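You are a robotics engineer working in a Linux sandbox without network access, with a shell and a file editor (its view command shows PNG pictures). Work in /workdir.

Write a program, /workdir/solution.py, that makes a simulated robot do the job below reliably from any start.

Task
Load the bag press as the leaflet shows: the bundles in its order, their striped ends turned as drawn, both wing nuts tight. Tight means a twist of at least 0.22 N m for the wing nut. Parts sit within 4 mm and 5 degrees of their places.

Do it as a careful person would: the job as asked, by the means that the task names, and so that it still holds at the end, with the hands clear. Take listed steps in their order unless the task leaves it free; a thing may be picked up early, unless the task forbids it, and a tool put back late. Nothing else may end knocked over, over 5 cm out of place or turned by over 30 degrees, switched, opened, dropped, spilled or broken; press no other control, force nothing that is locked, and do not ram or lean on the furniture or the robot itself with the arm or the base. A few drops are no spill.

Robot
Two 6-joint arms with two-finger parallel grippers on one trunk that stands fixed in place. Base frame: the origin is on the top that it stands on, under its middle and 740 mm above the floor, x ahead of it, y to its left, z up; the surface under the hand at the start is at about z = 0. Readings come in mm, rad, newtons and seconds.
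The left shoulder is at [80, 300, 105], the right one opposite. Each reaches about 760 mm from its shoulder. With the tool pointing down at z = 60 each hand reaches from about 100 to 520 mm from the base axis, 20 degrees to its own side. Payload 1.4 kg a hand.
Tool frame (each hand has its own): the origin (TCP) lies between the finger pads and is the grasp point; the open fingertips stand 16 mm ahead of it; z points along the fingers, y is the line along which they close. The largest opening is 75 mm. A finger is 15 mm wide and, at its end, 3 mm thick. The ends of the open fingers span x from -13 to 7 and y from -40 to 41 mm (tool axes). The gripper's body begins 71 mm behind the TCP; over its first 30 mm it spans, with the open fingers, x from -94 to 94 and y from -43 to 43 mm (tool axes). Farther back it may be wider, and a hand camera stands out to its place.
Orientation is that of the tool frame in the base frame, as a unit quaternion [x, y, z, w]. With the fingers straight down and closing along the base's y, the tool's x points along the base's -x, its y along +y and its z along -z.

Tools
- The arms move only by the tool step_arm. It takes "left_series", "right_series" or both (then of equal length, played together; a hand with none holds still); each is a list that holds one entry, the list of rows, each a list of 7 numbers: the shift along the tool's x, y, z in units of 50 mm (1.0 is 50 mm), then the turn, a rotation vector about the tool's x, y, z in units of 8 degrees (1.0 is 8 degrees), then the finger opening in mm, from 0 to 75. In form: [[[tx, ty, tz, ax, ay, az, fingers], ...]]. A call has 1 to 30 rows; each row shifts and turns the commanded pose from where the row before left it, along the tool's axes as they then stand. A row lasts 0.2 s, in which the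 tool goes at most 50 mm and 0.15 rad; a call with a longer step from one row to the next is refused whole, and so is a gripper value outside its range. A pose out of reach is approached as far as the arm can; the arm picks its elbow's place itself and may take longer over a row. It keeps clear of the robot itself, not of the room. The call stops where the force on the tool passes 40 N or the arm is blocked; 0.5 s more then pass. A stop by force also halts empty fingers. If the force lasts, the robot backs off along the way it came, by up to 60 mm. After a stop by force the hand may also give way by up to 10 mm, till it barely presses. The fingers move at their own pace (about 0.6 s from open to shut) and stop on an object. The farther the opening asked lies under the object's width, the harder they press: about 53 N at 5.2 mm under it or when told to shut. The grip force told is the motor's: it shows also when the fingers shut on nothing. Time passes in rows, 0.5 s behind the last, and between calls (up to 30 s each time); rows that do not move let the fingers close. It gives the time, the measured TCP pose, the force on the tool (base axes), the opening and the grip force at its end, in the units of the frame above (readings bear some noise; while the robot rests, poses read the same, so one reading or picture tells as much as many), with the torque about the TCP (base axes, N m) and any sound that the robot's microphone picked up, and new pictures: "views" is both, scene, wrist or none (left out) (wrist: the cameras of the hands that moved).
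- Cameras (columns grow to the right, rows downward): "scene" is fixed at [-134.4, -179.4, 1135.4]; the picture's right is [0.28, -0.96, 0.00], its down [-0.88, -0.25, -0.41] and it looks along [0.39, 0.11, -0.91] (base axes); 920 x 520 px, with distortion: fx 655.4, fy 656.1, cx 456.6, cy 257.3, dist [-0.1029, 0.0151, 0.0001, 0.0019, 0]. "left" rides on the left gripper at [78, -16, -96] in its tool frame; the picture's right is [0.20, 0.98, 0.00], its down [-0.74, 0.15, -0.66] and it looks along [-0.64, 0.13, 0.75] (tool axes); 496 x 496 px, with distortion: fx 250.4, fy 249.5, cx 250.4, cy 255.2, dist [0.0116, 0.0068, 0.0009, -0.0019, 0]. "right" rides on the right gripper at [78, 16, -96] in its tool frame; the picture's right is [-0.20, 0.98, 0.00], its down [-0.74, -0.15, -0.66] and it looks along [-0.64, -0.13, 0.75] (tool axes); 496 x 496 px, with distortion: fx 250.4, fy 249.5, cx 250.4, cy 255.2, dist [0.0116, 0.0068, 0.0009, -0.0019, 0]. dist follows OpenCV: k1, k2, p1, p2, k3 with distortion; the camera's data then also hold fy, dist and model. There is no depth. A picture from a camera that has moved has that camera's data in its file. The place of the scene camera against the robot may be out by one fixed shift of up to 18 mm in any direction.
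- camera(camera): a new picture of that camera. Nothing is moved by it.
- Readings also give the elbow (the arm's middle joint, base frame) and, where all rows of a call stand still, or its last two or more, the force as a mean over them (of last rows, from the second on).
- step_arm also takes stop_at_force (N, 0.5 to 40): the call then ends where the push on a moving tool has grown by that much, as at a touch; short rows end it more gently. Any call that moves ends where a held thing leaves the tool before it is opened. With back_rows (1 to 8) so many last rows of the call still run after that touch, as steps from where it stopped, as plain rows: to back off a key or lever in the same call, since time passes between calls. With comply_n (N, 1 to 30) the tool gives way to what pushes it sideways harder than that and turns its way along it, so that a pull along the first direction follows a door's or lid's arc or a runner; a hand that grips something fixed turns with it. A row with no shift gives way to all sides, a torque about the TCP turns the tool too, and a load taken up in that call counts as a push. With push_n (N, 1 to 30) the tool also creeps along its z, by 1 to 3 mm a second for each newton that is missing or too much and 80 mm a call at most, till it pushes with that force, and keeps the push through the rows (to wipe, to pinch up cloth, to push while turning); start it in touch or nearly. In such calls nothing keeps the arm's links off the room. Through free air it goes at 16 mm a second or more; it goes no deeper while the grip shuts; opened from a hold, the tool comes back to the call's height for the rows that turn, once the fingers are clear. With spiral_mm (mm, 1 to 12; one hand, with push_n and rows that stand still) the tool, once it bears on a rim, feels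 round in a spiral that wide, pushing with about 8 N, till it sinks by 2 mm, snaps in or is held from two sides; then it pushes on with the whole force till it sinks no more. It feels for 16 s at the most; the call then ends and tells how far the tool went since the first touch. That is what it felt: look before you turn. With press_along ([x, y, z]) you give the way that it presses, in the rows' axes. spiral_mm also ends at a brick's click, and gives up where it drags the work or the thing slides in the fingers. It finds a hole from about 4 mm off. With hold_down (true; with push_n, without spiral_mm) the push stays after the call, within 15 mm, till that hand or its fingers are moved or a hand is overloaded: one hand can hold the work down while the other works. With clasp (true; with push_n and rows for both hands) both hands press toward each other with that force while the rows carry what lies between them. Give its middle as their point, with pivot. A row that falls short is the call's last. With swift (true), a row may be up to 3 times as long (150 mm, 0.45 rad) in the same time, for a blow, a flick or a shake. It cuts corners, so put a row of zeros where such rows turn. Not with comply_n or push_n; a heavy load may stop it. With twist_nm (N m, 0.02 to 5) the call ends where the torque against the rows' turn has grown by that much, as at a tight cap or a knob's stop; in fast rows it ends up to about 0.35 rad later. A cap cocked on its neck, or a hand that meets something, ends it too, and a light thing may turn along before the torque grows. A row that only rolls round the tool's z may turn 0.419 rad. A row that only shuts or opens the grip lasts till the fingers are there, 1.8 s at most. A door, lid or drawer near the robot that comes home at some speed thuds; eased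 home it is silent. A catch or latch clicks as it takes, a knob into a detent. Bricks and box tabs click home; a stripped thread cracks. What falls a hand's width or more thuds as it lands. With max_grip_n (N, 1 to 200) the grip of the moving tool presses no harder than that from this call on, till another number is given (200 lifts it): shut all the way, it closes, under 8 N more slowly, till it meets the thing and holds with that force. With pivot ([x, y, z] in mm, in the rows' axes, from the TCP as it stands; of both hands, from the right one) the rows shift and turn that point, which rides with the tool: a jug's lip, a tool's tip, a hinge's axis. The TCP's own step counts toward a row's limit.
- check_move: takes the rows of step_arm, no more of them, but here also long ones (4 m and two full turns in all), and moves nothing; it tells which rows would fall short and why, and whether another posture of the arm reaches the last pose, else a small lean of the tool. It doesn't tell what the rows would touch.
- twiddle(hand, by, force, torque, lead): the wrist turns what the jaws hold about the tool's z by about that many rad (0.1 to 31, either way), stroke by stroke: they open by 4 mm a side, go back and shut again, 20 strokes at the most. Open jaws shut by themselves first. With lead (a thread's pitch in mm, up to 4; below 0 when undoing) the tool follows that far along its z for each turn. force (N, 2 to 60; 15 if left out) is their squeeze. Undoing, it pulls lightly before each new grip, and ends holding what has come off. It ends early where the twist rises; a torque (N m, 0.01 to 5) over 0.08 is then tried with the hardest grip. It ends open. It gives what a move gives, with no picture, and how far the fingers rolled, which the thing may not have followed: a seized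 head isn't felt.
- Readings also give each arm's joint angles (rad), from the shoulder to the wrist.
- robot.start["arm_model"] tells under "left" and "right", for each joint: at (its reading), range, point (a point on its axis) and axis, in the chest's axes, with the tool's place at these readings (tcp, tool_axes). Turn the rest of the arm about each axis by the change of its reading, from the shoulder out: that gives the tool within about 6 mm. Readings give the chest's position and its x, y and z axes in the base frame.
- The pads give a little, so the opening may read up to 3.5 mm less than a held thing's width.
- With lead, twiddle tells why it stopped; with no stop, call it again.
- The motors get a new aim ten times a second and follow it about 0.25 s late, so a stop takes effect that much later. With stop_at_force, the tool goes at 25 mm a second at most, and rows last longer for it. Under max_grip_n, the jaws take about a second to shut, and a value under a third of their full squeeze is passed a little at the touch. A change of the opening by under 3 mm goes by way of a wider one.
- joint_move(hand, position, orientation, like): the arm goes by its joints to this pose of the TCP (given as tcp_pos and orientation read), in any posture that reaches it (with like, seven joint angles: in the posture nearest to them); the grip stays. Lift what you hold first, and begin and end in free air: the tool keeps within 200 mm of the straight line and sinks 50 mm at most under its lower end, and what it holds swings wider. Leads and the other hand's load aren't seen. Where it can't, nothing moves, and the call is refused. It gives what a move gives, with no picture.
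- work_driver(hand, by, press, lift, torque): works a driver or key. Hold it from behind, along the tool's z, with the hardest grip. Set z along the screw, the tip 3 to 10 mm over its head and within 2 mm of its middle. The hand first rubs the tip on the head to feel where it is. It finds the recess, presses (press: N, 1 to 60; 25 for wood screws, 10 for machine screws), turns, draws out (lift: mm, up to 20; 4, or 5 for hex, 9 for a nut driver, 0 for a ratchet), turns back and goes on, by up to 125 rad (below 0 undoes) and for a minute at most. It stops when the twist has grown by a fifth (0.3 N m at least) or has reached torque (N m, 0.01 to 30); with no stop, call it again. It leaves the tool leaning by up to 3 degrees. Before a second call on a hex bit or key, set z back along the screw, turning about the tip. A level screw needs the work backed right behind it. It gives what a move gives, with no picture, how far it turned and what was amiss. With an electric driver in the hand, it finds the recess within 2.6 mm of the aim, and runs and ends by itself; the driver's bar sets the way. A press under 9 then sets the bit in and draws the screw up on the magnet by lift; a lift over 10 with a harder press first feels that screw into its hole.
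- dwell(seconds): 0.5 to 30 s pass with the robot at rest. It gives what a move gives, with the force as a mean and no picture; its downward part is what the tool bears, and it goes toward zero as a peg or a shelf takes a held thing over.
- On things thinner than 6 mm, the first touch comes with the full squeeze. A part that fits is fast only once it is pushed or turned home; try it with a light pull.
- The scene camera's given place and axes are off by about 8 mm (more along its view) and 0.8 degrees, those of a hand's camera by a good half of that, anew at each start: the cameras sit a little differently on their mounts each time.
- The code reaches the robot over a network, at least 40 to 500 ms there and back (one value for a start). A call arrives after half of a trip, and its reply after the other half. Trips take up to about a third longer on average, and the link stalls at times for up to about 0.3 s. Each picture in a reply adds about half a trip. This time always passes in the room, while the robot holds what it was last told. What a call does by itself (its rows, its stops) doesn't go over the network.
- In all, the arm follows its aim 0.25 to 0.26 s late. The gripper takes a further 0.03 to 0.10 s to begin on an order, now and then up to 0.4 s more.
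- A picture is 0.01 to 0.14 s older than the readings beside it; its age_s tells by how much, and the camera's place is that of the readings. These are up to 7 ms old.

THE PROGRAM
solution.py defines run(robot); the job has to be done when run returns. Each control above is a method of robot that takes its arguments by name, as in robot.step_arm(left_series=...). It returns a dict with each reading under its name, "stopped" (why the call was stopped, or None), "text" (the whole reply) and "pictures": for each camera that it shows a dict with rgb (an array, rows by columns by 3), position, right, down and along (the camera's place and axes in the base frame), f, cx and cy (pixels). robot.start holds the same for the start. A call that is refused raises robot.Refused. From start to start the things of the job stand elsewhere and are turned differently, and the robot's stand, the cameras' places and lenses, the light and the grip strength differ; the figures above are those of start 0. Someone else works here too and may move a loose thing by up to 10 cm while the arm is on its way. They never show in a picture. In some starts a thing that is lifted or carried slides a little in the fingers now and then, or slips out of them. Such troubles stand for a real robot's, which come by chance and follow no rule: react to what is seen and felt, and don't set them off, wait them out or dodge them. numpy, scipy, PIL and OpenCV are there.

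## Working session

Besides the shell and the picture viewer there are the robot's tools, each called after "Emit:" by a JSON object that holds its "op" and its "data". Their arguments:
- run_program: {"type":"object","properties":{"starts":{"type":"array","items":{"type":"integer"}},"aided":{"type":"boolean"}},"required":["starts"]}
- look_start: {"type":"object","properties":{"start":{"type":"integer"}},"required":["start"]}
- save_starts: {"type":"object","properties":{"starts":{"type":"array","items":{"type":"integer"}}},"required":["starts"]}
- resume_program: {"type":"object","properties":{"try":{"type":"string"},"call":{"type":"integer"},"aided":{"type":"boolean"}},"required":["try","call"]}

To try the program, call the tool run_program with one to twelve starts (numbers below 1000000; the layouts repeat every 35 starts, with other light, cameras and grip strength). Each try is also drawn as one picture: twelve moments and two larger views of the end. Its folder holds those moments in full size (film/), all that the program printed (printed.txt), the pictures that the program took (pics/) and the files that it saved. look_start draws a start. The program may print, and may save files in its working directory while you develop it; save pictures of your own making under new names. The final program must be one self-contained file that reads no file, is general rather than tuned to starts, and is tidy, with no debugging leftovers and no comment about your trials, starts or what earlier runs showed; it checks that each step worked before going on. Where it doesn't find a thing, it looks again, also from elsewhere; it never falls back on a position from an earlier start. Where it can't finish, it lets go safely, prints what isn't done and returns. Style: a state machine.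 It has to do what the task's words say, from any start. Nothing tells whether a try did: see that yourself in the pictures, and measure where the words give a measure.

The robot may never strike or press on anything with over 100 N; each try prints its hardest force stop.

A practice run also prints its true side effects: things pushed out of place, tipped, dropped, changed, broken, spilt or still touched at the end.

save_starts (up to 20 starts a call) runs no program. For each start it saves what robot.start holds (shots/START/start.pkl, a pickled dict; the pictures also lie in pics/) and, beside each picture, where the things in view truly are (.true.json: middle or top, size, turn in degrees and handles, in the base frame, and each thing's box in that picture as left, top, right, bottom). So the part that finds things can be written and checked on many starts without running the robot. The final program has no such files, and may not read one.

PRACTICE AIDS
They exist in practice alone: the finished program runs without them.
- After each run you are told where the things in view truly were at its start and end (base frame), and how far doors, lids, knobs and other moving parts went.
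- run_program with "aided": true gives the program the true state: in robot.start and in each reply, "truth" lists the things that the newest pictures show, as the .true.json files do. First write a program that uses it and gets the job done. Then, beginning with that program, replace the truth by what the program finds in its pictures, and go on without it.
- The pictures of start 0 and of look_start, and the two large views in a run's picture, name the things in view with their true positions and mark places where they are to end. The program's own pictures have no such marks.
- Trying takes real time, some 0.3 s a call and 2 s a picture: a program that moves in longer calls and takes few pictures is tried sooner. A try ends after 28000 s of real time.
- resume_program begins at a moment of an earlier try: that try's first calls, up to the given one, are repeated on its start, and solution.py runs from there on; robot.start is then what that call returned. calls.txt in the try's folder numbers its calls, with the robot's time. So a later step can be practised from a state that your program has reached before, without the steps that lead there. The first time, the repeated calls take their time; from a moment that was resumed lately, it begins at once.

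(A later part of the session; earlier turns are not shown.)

```bash
cd /workdir; ls; ls src dev; wc -l src/* dev/*.py
```

```text
dev
pics
runs
shots
solution.py
src
start0
tmp
dev:
ba.py
build.py
cal0.py
crop.py
draw.py
errm.py
errm2.py
ex1.py
ex2.py
ex3.py
ex_common.py
geo.py
gt.py
hand.py
kin.py
lastcmd.py
layout.py
mk.sh
mont.py
t_plan.py
vis0.py
vis1.py
x1.py
x2.py
x3.py
x4.py
x5.py
x6.py
xc.py

src:
a_geometry.py
b_kinematics.py
c_shapes.py
f_planning.py
  110 src/a_geometry.py
   90 src/b_kinematics.py
  133 src/c_shapes.py
  220 src/f_planning.py
   41 dev/ba.py
    5 dev/build.py
    2 dev/cal0.py
   13 dev/crop.py
   12 dev/draw.py
   23 dev/errm.py
   25 dev/errm2.py
   27 dev/ex1.py
   22 dev/ex2.py
   12 dev/ex3.py
   38 dev/ex_common.py
   20 dev/geo.py
   85 dev/gt.py
   27 dev/hand.py
   40 dev/kin.py
    5 dev/lastcmd.py
   17 dev/layout.py
    8 dev/mont.py
   29 dev/t_plan.py
   30 dev/vis0.py
   46 dev/vis1.py
   19 dev/x1.py
   22 dev/x2.py
   13 dev/x3.py
   18 dev/x4.py
   61 dev/x5.py
   13 dev/x6.py
   56 dev/xc.py
 1282 total
```

```bash
cd /workdir; cat src/a_geometry.py src/b_kinematics.py src/c_shapes.py
```

```text
import itertools

import cv2
import numpy as np
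from scipy.sparse.csgraph import dijkstra
from scipy.spatial import ConvexHull
from scipy.spatial.transform import Rotation

# ------------------------------------------------------------------------------------------
# Geometry.  Lengths are in mm, angles in rad; a pose is a 4 x 4 matrix, or a stack of them.
# ------------------------------------------------------------------------------------------

DEG = np.pi / 180
UP = np.array([0., 0., 1.])


def shift(x=0., y=0., z=0.):
    x, y, z = np.broadcast_arrays(x, y, z)
    T = np.tile(np.eye(4), x.shape + (1, 1))
    T[..., :3, 3] = np.stack([x, y, z], -1)
    return T


def spin(axis, angle):
    """The turn about the x (0), y (1) or z (2) axis."""
    i, j = (axis + 1) % 3, (axis + 2) % 3
    T = np.tile(np.eye(4), np.shape(angle) + (1, 1))
    T[..., i, i] = T[..., j, j] = np.cos(angle)
    T[..., j, i] = np.sin(angle)
    T[..., i, j] = -np.sin(angle)
    return T


def flat(x, y, yaw, z=0.):
    return shift(x, y, z) @ spin(2, yaw)


def pose(R, p):
    T = np.eye(4)
    T[:3, :3], T[:3, 3] = R, p
    return T


def twist(v):
    """The pose of a shift v[:3] and a rotation vector v[3:]."""
    return pose(cv2.Rodrigues(np.array(v[3:], float))[0], v[:3])


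def untwist(T):
    return np.r_[T[:3, 3], Rotation.from_matrix(T[:3, :3]).as_rotvec()]


def inv(T):
    out = np.zeros_like(T)
    out[..., :3, :3] = np.swapaxes(T[..., :3, :3], -1, -2)
    out[..., :3, 3:] = -out[..., :3, :3] @ T[..., :3, 3:]
    out[..., 3, 3] = 1
    return out


def apply(T, points):
    return np.asarray(points, float) @ np.swapaxes(T[..., :3, :3], -1, -2) + (T[:3, 3] if T.ndim == 2 else T[..., None, :3, 3])


def norm(v):
    return np.linalg.norm(v, axis=-1)


def unit(v):
    return v / (norm(v)[..., None] + 1e-12)


def wrap(angle, period=2 * np.pi):
    return (angle + period / 2) % period - period / 2


def yaw_of(T):
    return np.arctan2(T[1, 0], T[0, 0])


def lean_of(T):
    return np.arccos(np.clip(T[2, 2], -1, 1))


def gap(A, B):
    """The distance and the angle between two poses."""
    v = untwist(inv(A) @ B)
    return norm(v[:3]), norm(v[3:])


def between(A, B, step, turn=0.1):
    """Poses along the straight way from A to B, without A."""
    v = untwist(inv(A) @ B)
    n = int(max(norm(v[:3]) / step, norm(v[3:]) / turn)) + 1
    return np.array([A @ twist(v * k / n) for k in range(1, n + 1)])


def grid(*axes):
    return np.array(list(itertools.product(*axes)), float)


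DOWN = spin(1, np.pi)


def aim(point, yaw, tilt=0., roll=0.):
    """The tool at point, facing yaw (away from its camera), its fingers tilted forward from straight down."""
    point = np.asarray(point, float)
    return flat(point[..., 0], point[..., 1], yaw, point[..., 2]) @ spin(1, -tilt) @ spin(0, roll) @ DOWN


from a_geometry import *
# ------------------------------------------------------------------------------------------
# The arms' kinematics, and a model of how the true hand and its camera differ from the readings.
# Joints: base yaw, shoulder, elbow, wrist pitch, wrist side, roll.
# ------------------------------------------------------------------------------------------

SIDES = ('left', 'right')
FOOT = {'left': flat(60., 300., 0.), 'right': flat(60., -300., 0.)}
CAMERA = {'left': twist([78.2, -16.3, -96.4, -0.5991, -0.4886, 1.3024]),
          'right': twist([78.3, 16.0, -95.6, -0.5146, -0.6307, 1.6906])}
SHOULDER, UPPER_ARM, FOREARM, WRIST, HAND, CRANK, ELBOW_BEND = (20., 105.), 264., 252.2, 74., 166.3, 44., 0.24
JOINT_LOW = np.array([-2.58, -1.535, 0.035, -1.535, -1.535, -2.059])
JOINT_HIGH = np.array([2.58, 2.059, 3.054, 1.535, 1.535, 2.059])


def links(q):
    """The frames of shoulder, elbow, wrist, wrist side joint and tool, from the arm's foot."""
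    q = np.moveaxis(q, -1, 0)
    shoulder = spin(2, q[0]) @ shift(SHOULDER[0], 0, SHOULDER[1]) @ spin(1, q[1])
    elbow = shoulder @ shift(z=UPPER_ARM) @ spin(1, q[2] - ELBOW_BEND)
    wrist = elbow @ shift(z=FOREARM) @ spin(1, q[3] + ELBOW_BEND)
    side = wrist @ shift(z=WRIST) @ spin(0, q[4])
    return shoulder, elbow, wrist, side, side @ spin(2, q[5]) @ shift(CRANK, 0, HAND)


def joints_for(T):
    """The joints that put the tool at T, from the arm's foot; NaN where T is out of reach."""
    W = (T @ [-CRANK, 0, -HAND, 1])[..., :3]
    yaw = np.arctan2(W[..., 1], W[..., 0])
    L = spin(2, -yaw) @ T
    pitch = np.arctan2(L[..., 0, 2], L[..., 2, 2]) % (2 * np.pi)
    side = -np.arcsin(np.clip(L[..., 1, 2], -1, 1))
    M = spin(0, -side) @ spin(1, -pitch) @ L
    r = norm(W[..., :2]) - SHOULDER[0] - WRIST * np.sin(pitch)
    h = W[..., 2] - SHOULDER[1] - WRIST * np.cos(pitch)
    c = (r * r + h * h - UPPER_ARM ** 2 - FOREARM ** 2) / (2 * UPPER_ARM * FOREARM)
    elbow = np.arccos(np.where(abs(c) <= 1, c, np.nan))
    shoulder = np.arctan2(r, h) - np.arctan2(FOREARM * np.sin(elbow), UPPER_ARM + FOREARM * np.cos(elbow))
    elbow = elbow + ELBOW_BEND
    return np.stack([yaw, shoulder, elbow, pitch - shoulder - elbow, side, np.arctan2(M[..., 1, 0], M[..., 0, 0])], -1)


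def slack(q):
    """How far the joints are from their nearest limit; negative beyond it or out of reach."""
    return np.nan_to_num(np.minimum(q - JOINT_LOW, JOINT_HIGH - q).min(-1), nan=-1.)


def weight_on_joints(q):
    """The arm's own weight as a torque on each joint, scaled to about one."""
    upper, fore, hand = q[..., 1], q[..., 1] + q[..., 2] - ELBOW_BEND, q[..., 1:4].sum(-1)
    wrist = np.sin(hand) * np.cos(q[..., 4])
    elbow = 2.3 * np.sin(fore) + 0.9 * wrist
    return np.stack([0 * hand, (3 * np.sin(upper) + elbow) / 5, elbow / 3, wrist, -np.cos(hand) * np.sin(q[..., 4]), 0 * hand], -1)


class ArmModel:
    """Errors of one arm: its foot's place, its joints' zeros, their sag under weight and its camera's mount."""
    SPREAD = np.r_[10, 4, 4, 0.01, 0.02, 1e-4, [0.05] * 6, 1e-4, [0.02] * 4, 1e-4, [5] * 3, [0.006] * 3]

    def __init__(self, side, errors=np.zeros(24)):
        self.side, self.errors = side, errors
        self.foot = FOOT[side] @ twist(errors[:6])
        self.mount = twist(errors[18:]) @ CAMERA[side]

    def bend(self, q):
        return self.errors[6:12] + self.errors[12:18] * weight_on_joints(q)

    def frames(self, q):
        return [self.foot @ T for T in links(q + self.bend(q))]

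    def tool(self, q):
        return self.frames(q)[-1]

    def camera(self, q):
        return self.tool(q) @ self.mount

    def joints(self, T):
        q = true = joints_for(inv(self.foot) @ T)
        for _ in range(2):
            q = true - self.bend(q)
        return q


def read_joints(reply, side):
    j, sign = reply[side + '_joint angles'], -1 if side == 'left' else 1
    q = np.array([sign * j[0], j[1], j[3], j[4], sign * (j[5] - np.pi / 2), sign * j[6]])
    fine = joints_for(inv(FOOT[side]) @ pose(links(q)[-1][:3, :3], reply[side + '_tcp_pos']))
    return fine if abs(fine - q).max() < 0.01 else q


from b_kinematics import *
# ------------------------------------------------------------------------------------------
# Shapes, for finding things in pictures and for keeping clear of them.
# A part's frame lies in the middle of its underside, with x along its length.
# ------------------------------------------------------------------------------------------


class Solid:
    """A convex body: its face planes, and points along its edges with the two faces that meet there."""

    def __init__(self, corners, tones=(), step=10.):
        hull = ConvexHull(corners)
        self.tones, self.corners = tones, hull.points[hull.vertices]
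        self.planes = np.unique(hull.equations.round(5), axis=0)
        self.middle = (hull.min_bound + hull.max_bound) / 2
        self.radius = norm(self.corners - self.middle).max()
        rows = []
        for i, k in itertools.product(range(len(hull.simplices)), range(3)):
            j = hull.neighbors[i, k]
            a, b = hull.points[np.delete(hull.simplices[i], k)]
            one, other = hull.equations[[i, j], :3]
            if i < j and one @ other < 0.9999:
                n = max(round(norm(b - a) / step), 1)
                along = unit(b - a) * np.sign(np.cross(one, other) @ (b - a))
                rows += [[a + (b - a) * (m + 0.5) / n, along, one, other] for m in range(n)]
        self.edge, self.along, self.face_a, self.face_b = np.swapaxes(rows, 0, 1)
        self.points = np.vstack([self.corners, self.edge])

    def distance(self, points):
        return (self.planes[:, :3] @ points.reshape(-1, 3).T + self.planes[:, 3:]).max(0).reshape(points.shape[:-1])

    def outline(self, eye):
        """Points and directions of the edges that bound the body as seen from eye."""
        a, b = (((eye - self.edge) * face).sum(1) > 0 for face in (self.face_a, self.face_b))
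        return self.edge[a != b], (self.along * np.where(a, 1, -1)[:, None])[a != b]

    def hides(self, eye, points, margin=-0.3):
        """Which points lie behind or inside the body, grown by margin."""
        outside = self.planes[:, :3] @ eye + self.planes[:, 3] - margin
        rate = (points - eye) @ self.planes[:, :3].T
        at = -outside / np.where(abs(rate) < 1e-9, 1e-9, rate)
        return np.where(rate < 0, at, 0).max(1).clip(0) < np.where(rate >= 0, at, 1).min(1).clip(max=1)


def box(x, y, z, *more):
    return Solid(grid(x, y, z), *more)


def prism(outline, z, *more):
    return Solid([[*p, h] for p in outline for h in z], *more)


def circle(radius, x=0., n=24):
    a = np.arange(n) * 2 * np.pi / n
    return np.c_[x + radius * np.cos(a), radius * np.sin(a)]


def pair(half):
    return -half, half


ROD_X, ROD_TOP, ROD_RADIUS, PRESS_TOP = 115., 176., 5., 30.
HEIGHT = {'bundle': 20., 'board': 9., 'beam': 18., 'sleeve': 30., 'washer': 8., 'nut': 26.}
WIDTH = {'bundle': 52., 'board': 54., 'beam': 54., 'sleeve': 22., 'washer': 34., 'nut': 21.}
LENGTH = {'bundle': 180., 'board': 270., 'beam': 280., 'sleeve': 22., 'washer': 34., 'nut': 54.}

BULK = {kind: [box(pair(LENGTH[kind] / 2), pair(WIDTH[kind] / 2), (0, HEIGHT[kind]))] for kind in HEIGHT}
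BULK.update({kind: [prism(circle(WIDTH[kind] / 2 + 0.5, n=8), (0, HEIGHT[kind]))] for kind in ('sleeve', 'washer')})
BULK['press'] = [box(pair(145), pair(45), (0, PRESS_TOP)), box(pair(165), pair(12), (0, 6))]
BULK['press'] += [prism(circle(ROD_RADIUS + 0.5, x, 6), (PRESS_TOP, ROD_TOP)) for x in pair(ROD_X)]
BULK['leaflet'] = [Solid([[x, y, z] for y in pair(211) for x, z in ((-1, 0), (195, 0), (147, 267), (160, 267))], (), 20)]

TRUNK = [(np.eye(4), solid) for solid in (
    prism(circle(52, n=12), (0, 50), (), 20), prism(circle(36, n=8), (50, 105), (), 20),
    Solid([[*p, z] for x, z in ((0, 105), (-100, 700)) for p in circle(22, x, 6)], (), 20))]
TRUNK += [(FOOT[side], solid) for side in SIDES
          for solid in (box(pair(38), pair(101), (-10, 2), (), 20), prism(circle(46, n=8), (0, 140), (), 20))]
LINK_BULK = [box(pair(36), pair(42), (-35, 300), (), 30), box((-75, 36), pair(38), (-35, 285), (), 30),
             box((-106, 36), pair(33), (-10, 106), (), 20)]


def hand_bulk(side):
    y = CAMERA[side][1, 3]
    lens = apply(pose(CAMERA[side][:3, :3], [85, y, -110]), grid(*[pair(12.5)] * 3))
    stalk = np.vstack([[x, u, z] + grid([0], pair(5), pair(5)) for x, u, z in ((-14, 0, -123), (80, y, -112))])
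    return [box((-96, 7), pair(48), (-84, -58)), box((-100, -70), pair(15), (-108, -84)),
            prism(circle(33, -CRANK, 6), (-200, -84), (), 20), Solid(lens), Solid(stalk)]


def mirrored(corners):
    """A left finger's body and its mirror image, each with the way that it slides to open."""
    return [(sign, Solid(np.array(corners) * [1, sign, 1])) for sign in (1, -1)]


HAND_BULK = {side: hand_bulk(side) for side in SIDES}
FINGER_BULK = mirrored([(7, 0, 16), (-6, 0, 16), (7, 3.5, 16), (-6, 3.5, 16), (7, 0, -42), (-95, 0, -42), (7, 22, -42), (-95, 14, -42)])
FINGER_BULK += mirrored([(x, y, z) for x, y in ((7, 0), (7, 35), (-95, 0), (-95, 27)) for z in (-66, -39)])


def body_of(side, frames, opening):
    """The poses and solids of an arm's links, hand and fingers."""
    tool = frames[-1]
    return (list(zip(frames, LINK_BULK)) + [(tool, solid) for solid in HAND_BULK[side]]
            + [(tool @ shift(y=sign * opening / 2), solid) for sign, solid in FINGER_BULK])


def separation(T, solid, U, other, limit):
    """The gaps between a solid at the poses T and another at U, where they are under limit."""
    M = inv(U) @ T
    gaps = np.full(len(M), float(limit))
    near = other.distance(apply(M, solid.middle[None])[:, 0]) < solid.radius + limit
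    if near.any():
        near[near] = solid.distance(apply(inv(M[near]), other.middle[None])[:, 0]) < other.radius + limit
    if near.any():
        gaps[near] = np.minimum(other.distance(apply(M[near], solid.points)).min(1),
                                solid.distance(apply(inv(M[near]), other.points)).min(1)).clip(max=limit)
    return gaps


class Thing:
    """Something on the table: the press, the leaflet or a part."""

    def __init__(self, kind, place, colour=None):
        self.kind, self.pose, self.colour = kind, place, colour
        self.fitted = False

    def __str__(self):
        return f'{self.colour} {self.kind}' if self.colour else self.kind

    def bulk(self):
        return [(self.pose, solid) for solid in BULK[self.kind]]
```

```bash
cd /workdir; cat src/f_planning.py
```

```text
from c_shapes import *
# ------------------------------------------------------------------------------------------
# Planning: which hand takes a part how, and along which way.
# ------------------------------------------------------------------------------------------

ROOMY, LOOSE_JOINT, USABLE = 14., 0.14, 0.2
HOVER, ENTRY, SPARE = 55., ROD_TOP + 6, 15.
TIP_HEIGHT = {'bundle': 5., 'board': 2., 'beam': 4., 'sleeve': 12., 'washer': 1.8, 'nut': 2.5}
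ANY_TURN, HALF_TURN = np.arange(-180, 180, 10) * DEG, np.array([0, np.pi])
SAME_TURNS = {'bundle': np.zeros(1), 'board': HALF_TURN, 'beam': HALF_TURN,
              'sleeve': ANY_TURN, 'washer': ANY_TURN, 'nut': HALF_TURN}
PARKED = {'left': np.array([1.1, -0.3, 1.75, 1.3, 0., 0.]), 'right': np.array([-1.1, -0.3, 1.75, 1.3, 0., 0.])}


def other(side):
    return SIDES[side == 'left']


def grasp(tip_height, tilt, offset=0.):
    """The tool in a part's frame, facing along x, with the fingertips tip_height over the part's underside."""
    height = tip_height + 16 * np.cos(tilt) + np.maximum(7 * np.sin(tilt), -6 * np.sin(tilt))
    return aim(np.stack([offset - 13 * np.sin(tilt) + np.cos(tilt), 0 * tilt, height], -1), 0., tilt)


def grasps(kind):
    """The ways to hold a part, and what speaks against each."""
    if LENGTH[kind] < 100:
        turn, tilt = grid([0, -12, 12, -22, 22, 90, 82, 98] if kind == 'nut' else [0], np.arange(-20, 48, 4)).T * DEG
        crosswise = turn > 1
        return (spin(2, turn) @ grasp(TIP_HEIGHT[kind] + 4 * crosswise, tilt),
                0.6 * abs(tilt - 12 * DEG) + abs(wrap(turn, np.pi / 2)) + 0.5 * crosswise)
    turn, tilt, offset = grid(HALF_TURN[:2 if kind == 'bundle' else 1], np.arange(-24, 44, 4) * DEG, np.arange(-45, 62, 5)).T
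    return spin(2, turn) @ grasp(TIP_HEIGHT[kind], tilt, offset), 0.3 * abs(tilt) + abs(offset) / 200


def span(kind, hold):
    """How wide the part is between the fingers."""
    return np.where((kind == 'nut') & (abs(hold[..., 0, 1]) > 0.7), LENGTH[kind], WIDTH[kind])


def upward(height):
    return shift(z=np.linspace(0, height, int(height / 35) + 2))


class Space:
    """The room that one arm has while the other is parked."""

    def __init__(self, models, side, things):
        self.side, self.model = side, models[side]
        parked = body_of(other(side), models[other(side)].frames(PARKED[other(side)]), 75.)
        self.obstacles = [(None, *item) for item in TRUNK + parked] + [(thing, *item) for thing in things for item in thing.bulk()]
        self.middles = np.array([apply(T, solid.middle) for _, T, solid in self.obstacles])
        self.radii = np.array([solid.radius for _, _, solid in self.obstacles])

    def clearance(self, q, opening, load=None, support=None):
        """The least gap at each posture.  load is (kind, pose in the tool frame).
        support, if given, names what the fingertips may come close to from above, besides the table."""
        frames = self.model.frames(q)
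        body = body_of(self.side, frames, opening)
        tips = [solid for _, solid in FINGER_BULK[:2]] if support is not None else []
        if load:
            body += [(frames[-1] @ load[1], solid) for solid in BULK[load[0]]]
        gaps = np.full(len(q), 2 * ROOMY)
        for i, (T, solid) in enumerate(body):
            excuse = ROOMY if solid in tips else 0.
            gaps = np.minimum(gaps, apply(T, solid.corners)[..., 2].min(1) + excuse)
            apart = norm(apply(T, solid.middle[None]) - self.middles).min(0) - self.radii - solid.radius
            for k in np.flatnonzero(apart < 2 * ROOMY):
                thing, U, obstacle = self.obstacles[k]
                if thing:
                    beneath = excuse and thing in support and obstacle.middle[2] < PRESS_TOP
                    gaps = np.minimum(gaps, separation(T, solid, U, obstacle, 2 * ROOMY) + (excuse if beneath else 0.))
                elif i > 0 or norm(U[:3, 3] - FOOT[self.side][:3, 3]) > 1:
                    gaps = np.minimum(gaps, separation(T, solid, U, obstacle, 2 * ROOMY + 2) - 2)
            if i > 2:
                gaps = np.minimum(gaps, separation(T, solid, frames[0], LINK_BULK[0], 2 * ROOMY))
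        return gaps

    def rate(self, tools, way, opening, support=()):
        """How well the arm reaches each tool pose along the shifts of way: from 0 (not at all) to 1."""
        q = self.model.joints(way[:, None] @ tools.reshape(-1, 4, 4))
        opening = np.broadcast_to(opening, tools.shape[:-2]).ravel()
        quality = np.minimum(slack(q).min(0) / LOOSE_JOINT, 1)
        for postures in q:
            live = quality > USABLE
            if live.any():
                quality[live] = np.minimum(quality[live], self.clearance(postures[live], opening[live], support=support) / ROOMY)
        return np.where(quality > USABLE, quality, 0).reshape(tools.shape[:-2])

    def route(self, start, goal, opening, load=None):
        """Postures that lead from start to goal without touching anything, or None."""
        ends = self.clearance(np.array([start, goal]), opening, load)
        rng = np.random.default_rng(0)
        nodes, known = np.array([start, goal]), {}

        def free(i, j):
            if (i, j) not in known:
                q = np.linspace(nodes[i], nodes[j], int(sweep(nodes[j] - nodes[i]) / 14) + 2)
                wanted = np.min([ends[k] - 1 + sweep(q - nodes[k]) / 12 for k in (0, 1)], 0).clip(max=ROOMY)
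                known[i, j] = (self.clearance(q, opening, load) >= wanted).all()
            return known[i, j]

        for spread in (0., 0.15, 0.3, 0.5):
            share = rng.uniform(-0.3, 1.3, (120 if spread else 0, 1)).clip(0, 1)
            extra = start + (goal - start) * share + spread * rng.normal([0, -0.7, -0.7, 0, 0, 0], 1, (len(share), 6))
            extra = extra[slack(extra) > 0.05]
            if len(extra):
                nodes = np.vstack([nodes, extra[self.clearance(extra, opening, load) >= 2 * ROOMY - 1]])
            cost = sweep(nodes[:, None] - nodes) + 60
            for _ in range(60):
                for edge in (edge for edge in known if not known[edge]):
                    cost[edge] = np.inf
                before, path = dijkstra(cost, indices=0, return_predecessors=True)[1], [1]
                while path[0] > 0:
                    path.insert(0, before[path[0]])
                if path[0] < 0:
                    break
                if all(free(i, j) for i, j in zip(path, path[1:])):
                    return nodes[path[1:]]
        return None


def sweep(change):
    """About how far a change of the joints moves the hand and what it holds."""
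    return norm(change * [450, 450, 400, 280, 220, 150])


class Carry:
    """One part's journey: by which hand, held how, to which pose, and in along which shifts of that pose."""

    def __init__(self, side, hold, goal, way, final):
        self.side, self.hold, self.goal, self.way, self.final = side, hold, goal, way, final


def way_in(kind, goal, roll):
    """Shifts of goal that lead up to over the rods.  Near their tops the part may roll about its length."""
    rise = ENTRY - goal[2, 3]
    heights = np.r_[np.linspace(0, max(rise - 48, 0), 4), np.linspace(max(rise - 48, 0), rise, 5)[1:]]
    rolls = roll * np.clip(1 - (rise - heights) / (6 * abs(roll) / DEG + 1), 0, 1)
    return goal @ shift(z=heights) @ spin(0, rolls) @ inv(goal)


def ways_to_seat(space, kind, seat, holds, support):
    """For each hold: its quality at the seat, with the best turn of the part there and the best way in."""
    goals = seat @ spin(2, ANY_TURN if kind == 'nut' else SAME_TURNS[kind])
    best = [(0., None, None)] * len(holds)
    for roll in np.array([0, 4, -4, 7, -7, 10, -10] if LENGTH[kind] > 100 else [0]) * DEG:
        way = way_in(kind, seat, roll)
        quality = space.rate(goals[:, None] @ holds, way, span(kind, holds) + SPARE, support) * (1 - 3.5 * abs(roll))
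        if kind == 'nut':
            quality = np.minimum(quality, 0.25 + 0.75 * np.min([np.roll(quality, k, 0) for k in range(8)], 0))
        merit = quality + 0.01 * sum(np.roll(quality, k, 0) for k in range(-3, 4)) * (quality > 0)
        best = [max(old, (quality[i, k], goals[i], way), key=lambda item: item[0])
                for k, (old, i) in enumerate(zip(best, merit.argmax(0)))]
        if quality.max() > 0.6:
            break
    return best


def ways_to_take(space, kind, places, holds):
    """The quality of each hold on a part at each of places, and the turn of the part's frame that gives it."""
    turns = spin(2, SAME_TURNS[kind][::3 if len(places) > 1 and LENGTH[kind] < 50 else 1])
    quality = space.rate((places[:, None] @ turns)[:, :, None] @ holds, shift(z=[0, HOVER]), span(kind, holds) + SPARE)
    merit = quality + 0.01 * sum(np.roll(quality, k, 1) for k in range(-3, 4)) * (quality > 0)
    return quality.max(1), turns[merit.argmax(1)]


def free_spots(space, kind, is_bare):
    """Poses on the bare table where a part has room all round."""
    yaws = np.arange(0, 360 if kind == 'bundle' else 180 if LENGTH[kind] > 50 else 1, 20) * DEG
    spots = flat(*grid(np.arange(110, 540, 35), np.arange(-560, 561, 35), yaws).T)
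    cover = grid(np.linspace(-1, 1, 9) * (LENGTH[kind] / 2 + 12), np.array([-1, 0, 1]) * (WIDTH[kind] / 2 + 15), [0])
    spots = spots[is_bare(apply(spots, cover)).all(1)]
    for _, U, obstacle in space.obstacles:
        spots = spots[separation(spots, BULK[kind][0], U, obstacle, 21) > 20]
    return spots


def plan_carry(models, things, part, seat, is_bare):
    """The best carry that brings the part to its seat, or else to a spot from where it can go there; or None."""
    rest = [thing for thing in things if thing is not part]
    holds, faults = grasps(part.kind)
    spaces = {side: Space(models, side, rest) for side in SIDES}
    takes, puts, options = [], [], []
    for side, space in spaces.items():
        (at_start,), (turns,) = ways_to_take(space, part.kind, part.pose[None], holds)
        at_seat = ways_to_seat(space, part.kind, seat, holds, [thing for thing in rest if thing.fitted])
        for hold, fault, take, turn, (put, goal, way) in zip(holds, faults, at_start, turns, at_seat):
            if take:
                takes.append((take - 0.3 * fault, side, turn @ hold))
            if put:
                puts.append((put - 0.3 * fault, side, hold))
            if take and put:
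                options.append((min(take, put) + 0.3 * put - 0.3 * fault, Carry(side, turn @ hold, goal @ inv(turn), way, True)))
    if takes and puts and max([score for score, _ in options], default=0) < 0.5 * max(score for score, _, _ in puts):
        options += detours(spaces, part, takes, puts, is_bare)
    return max(options, key=lambda option: option[0])[1] if options else None


def detours(spaces, part, takes, puts, is_bare):
    """Carries to a spot on the table, by one of takes, from where one of puts reaches the seat."""
    def best_few(items):
        items = sorted(items, key=lambda item: -item[0])
        return [item for side in SIDES for facing in (-1, 1)
                for item in [item for item in items if item[1] == side and item[2][0, 0] * facing >= 0][:2]]

    spots = free_spots(spaces['left'], part.kind, is_bare)
    onward = np.zeros(len(spots))
    for score, side, hold in best_few(puts) if len(spots) else []:
        onward = np.maximum(onward, ways_to_take(spaces[side], part.kind, spots, hold[None])[0][:, 0] * score)
    spots, onward, options = spots[onward > 0], onward[onward > 0], []
    for score, side, hold in best_few(takes) if len(spots) else []:
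        (quality, turns) = (array[:, 0] for array in ways_to_take(spaces[side], part.kind, spots, hold[None]))
        merit = quality * onward * score - norm(spots[:, :2, 3] - part.pose[:2, 3]) / 5000
        k = np.where(quality > 0, merit, -1).argmax()
        if quality[k]:
            options.append((0.5 * merit[k], Carry(side, hold, spots[k] @ turns[k], upward(HOVER), False)))
    return options
```

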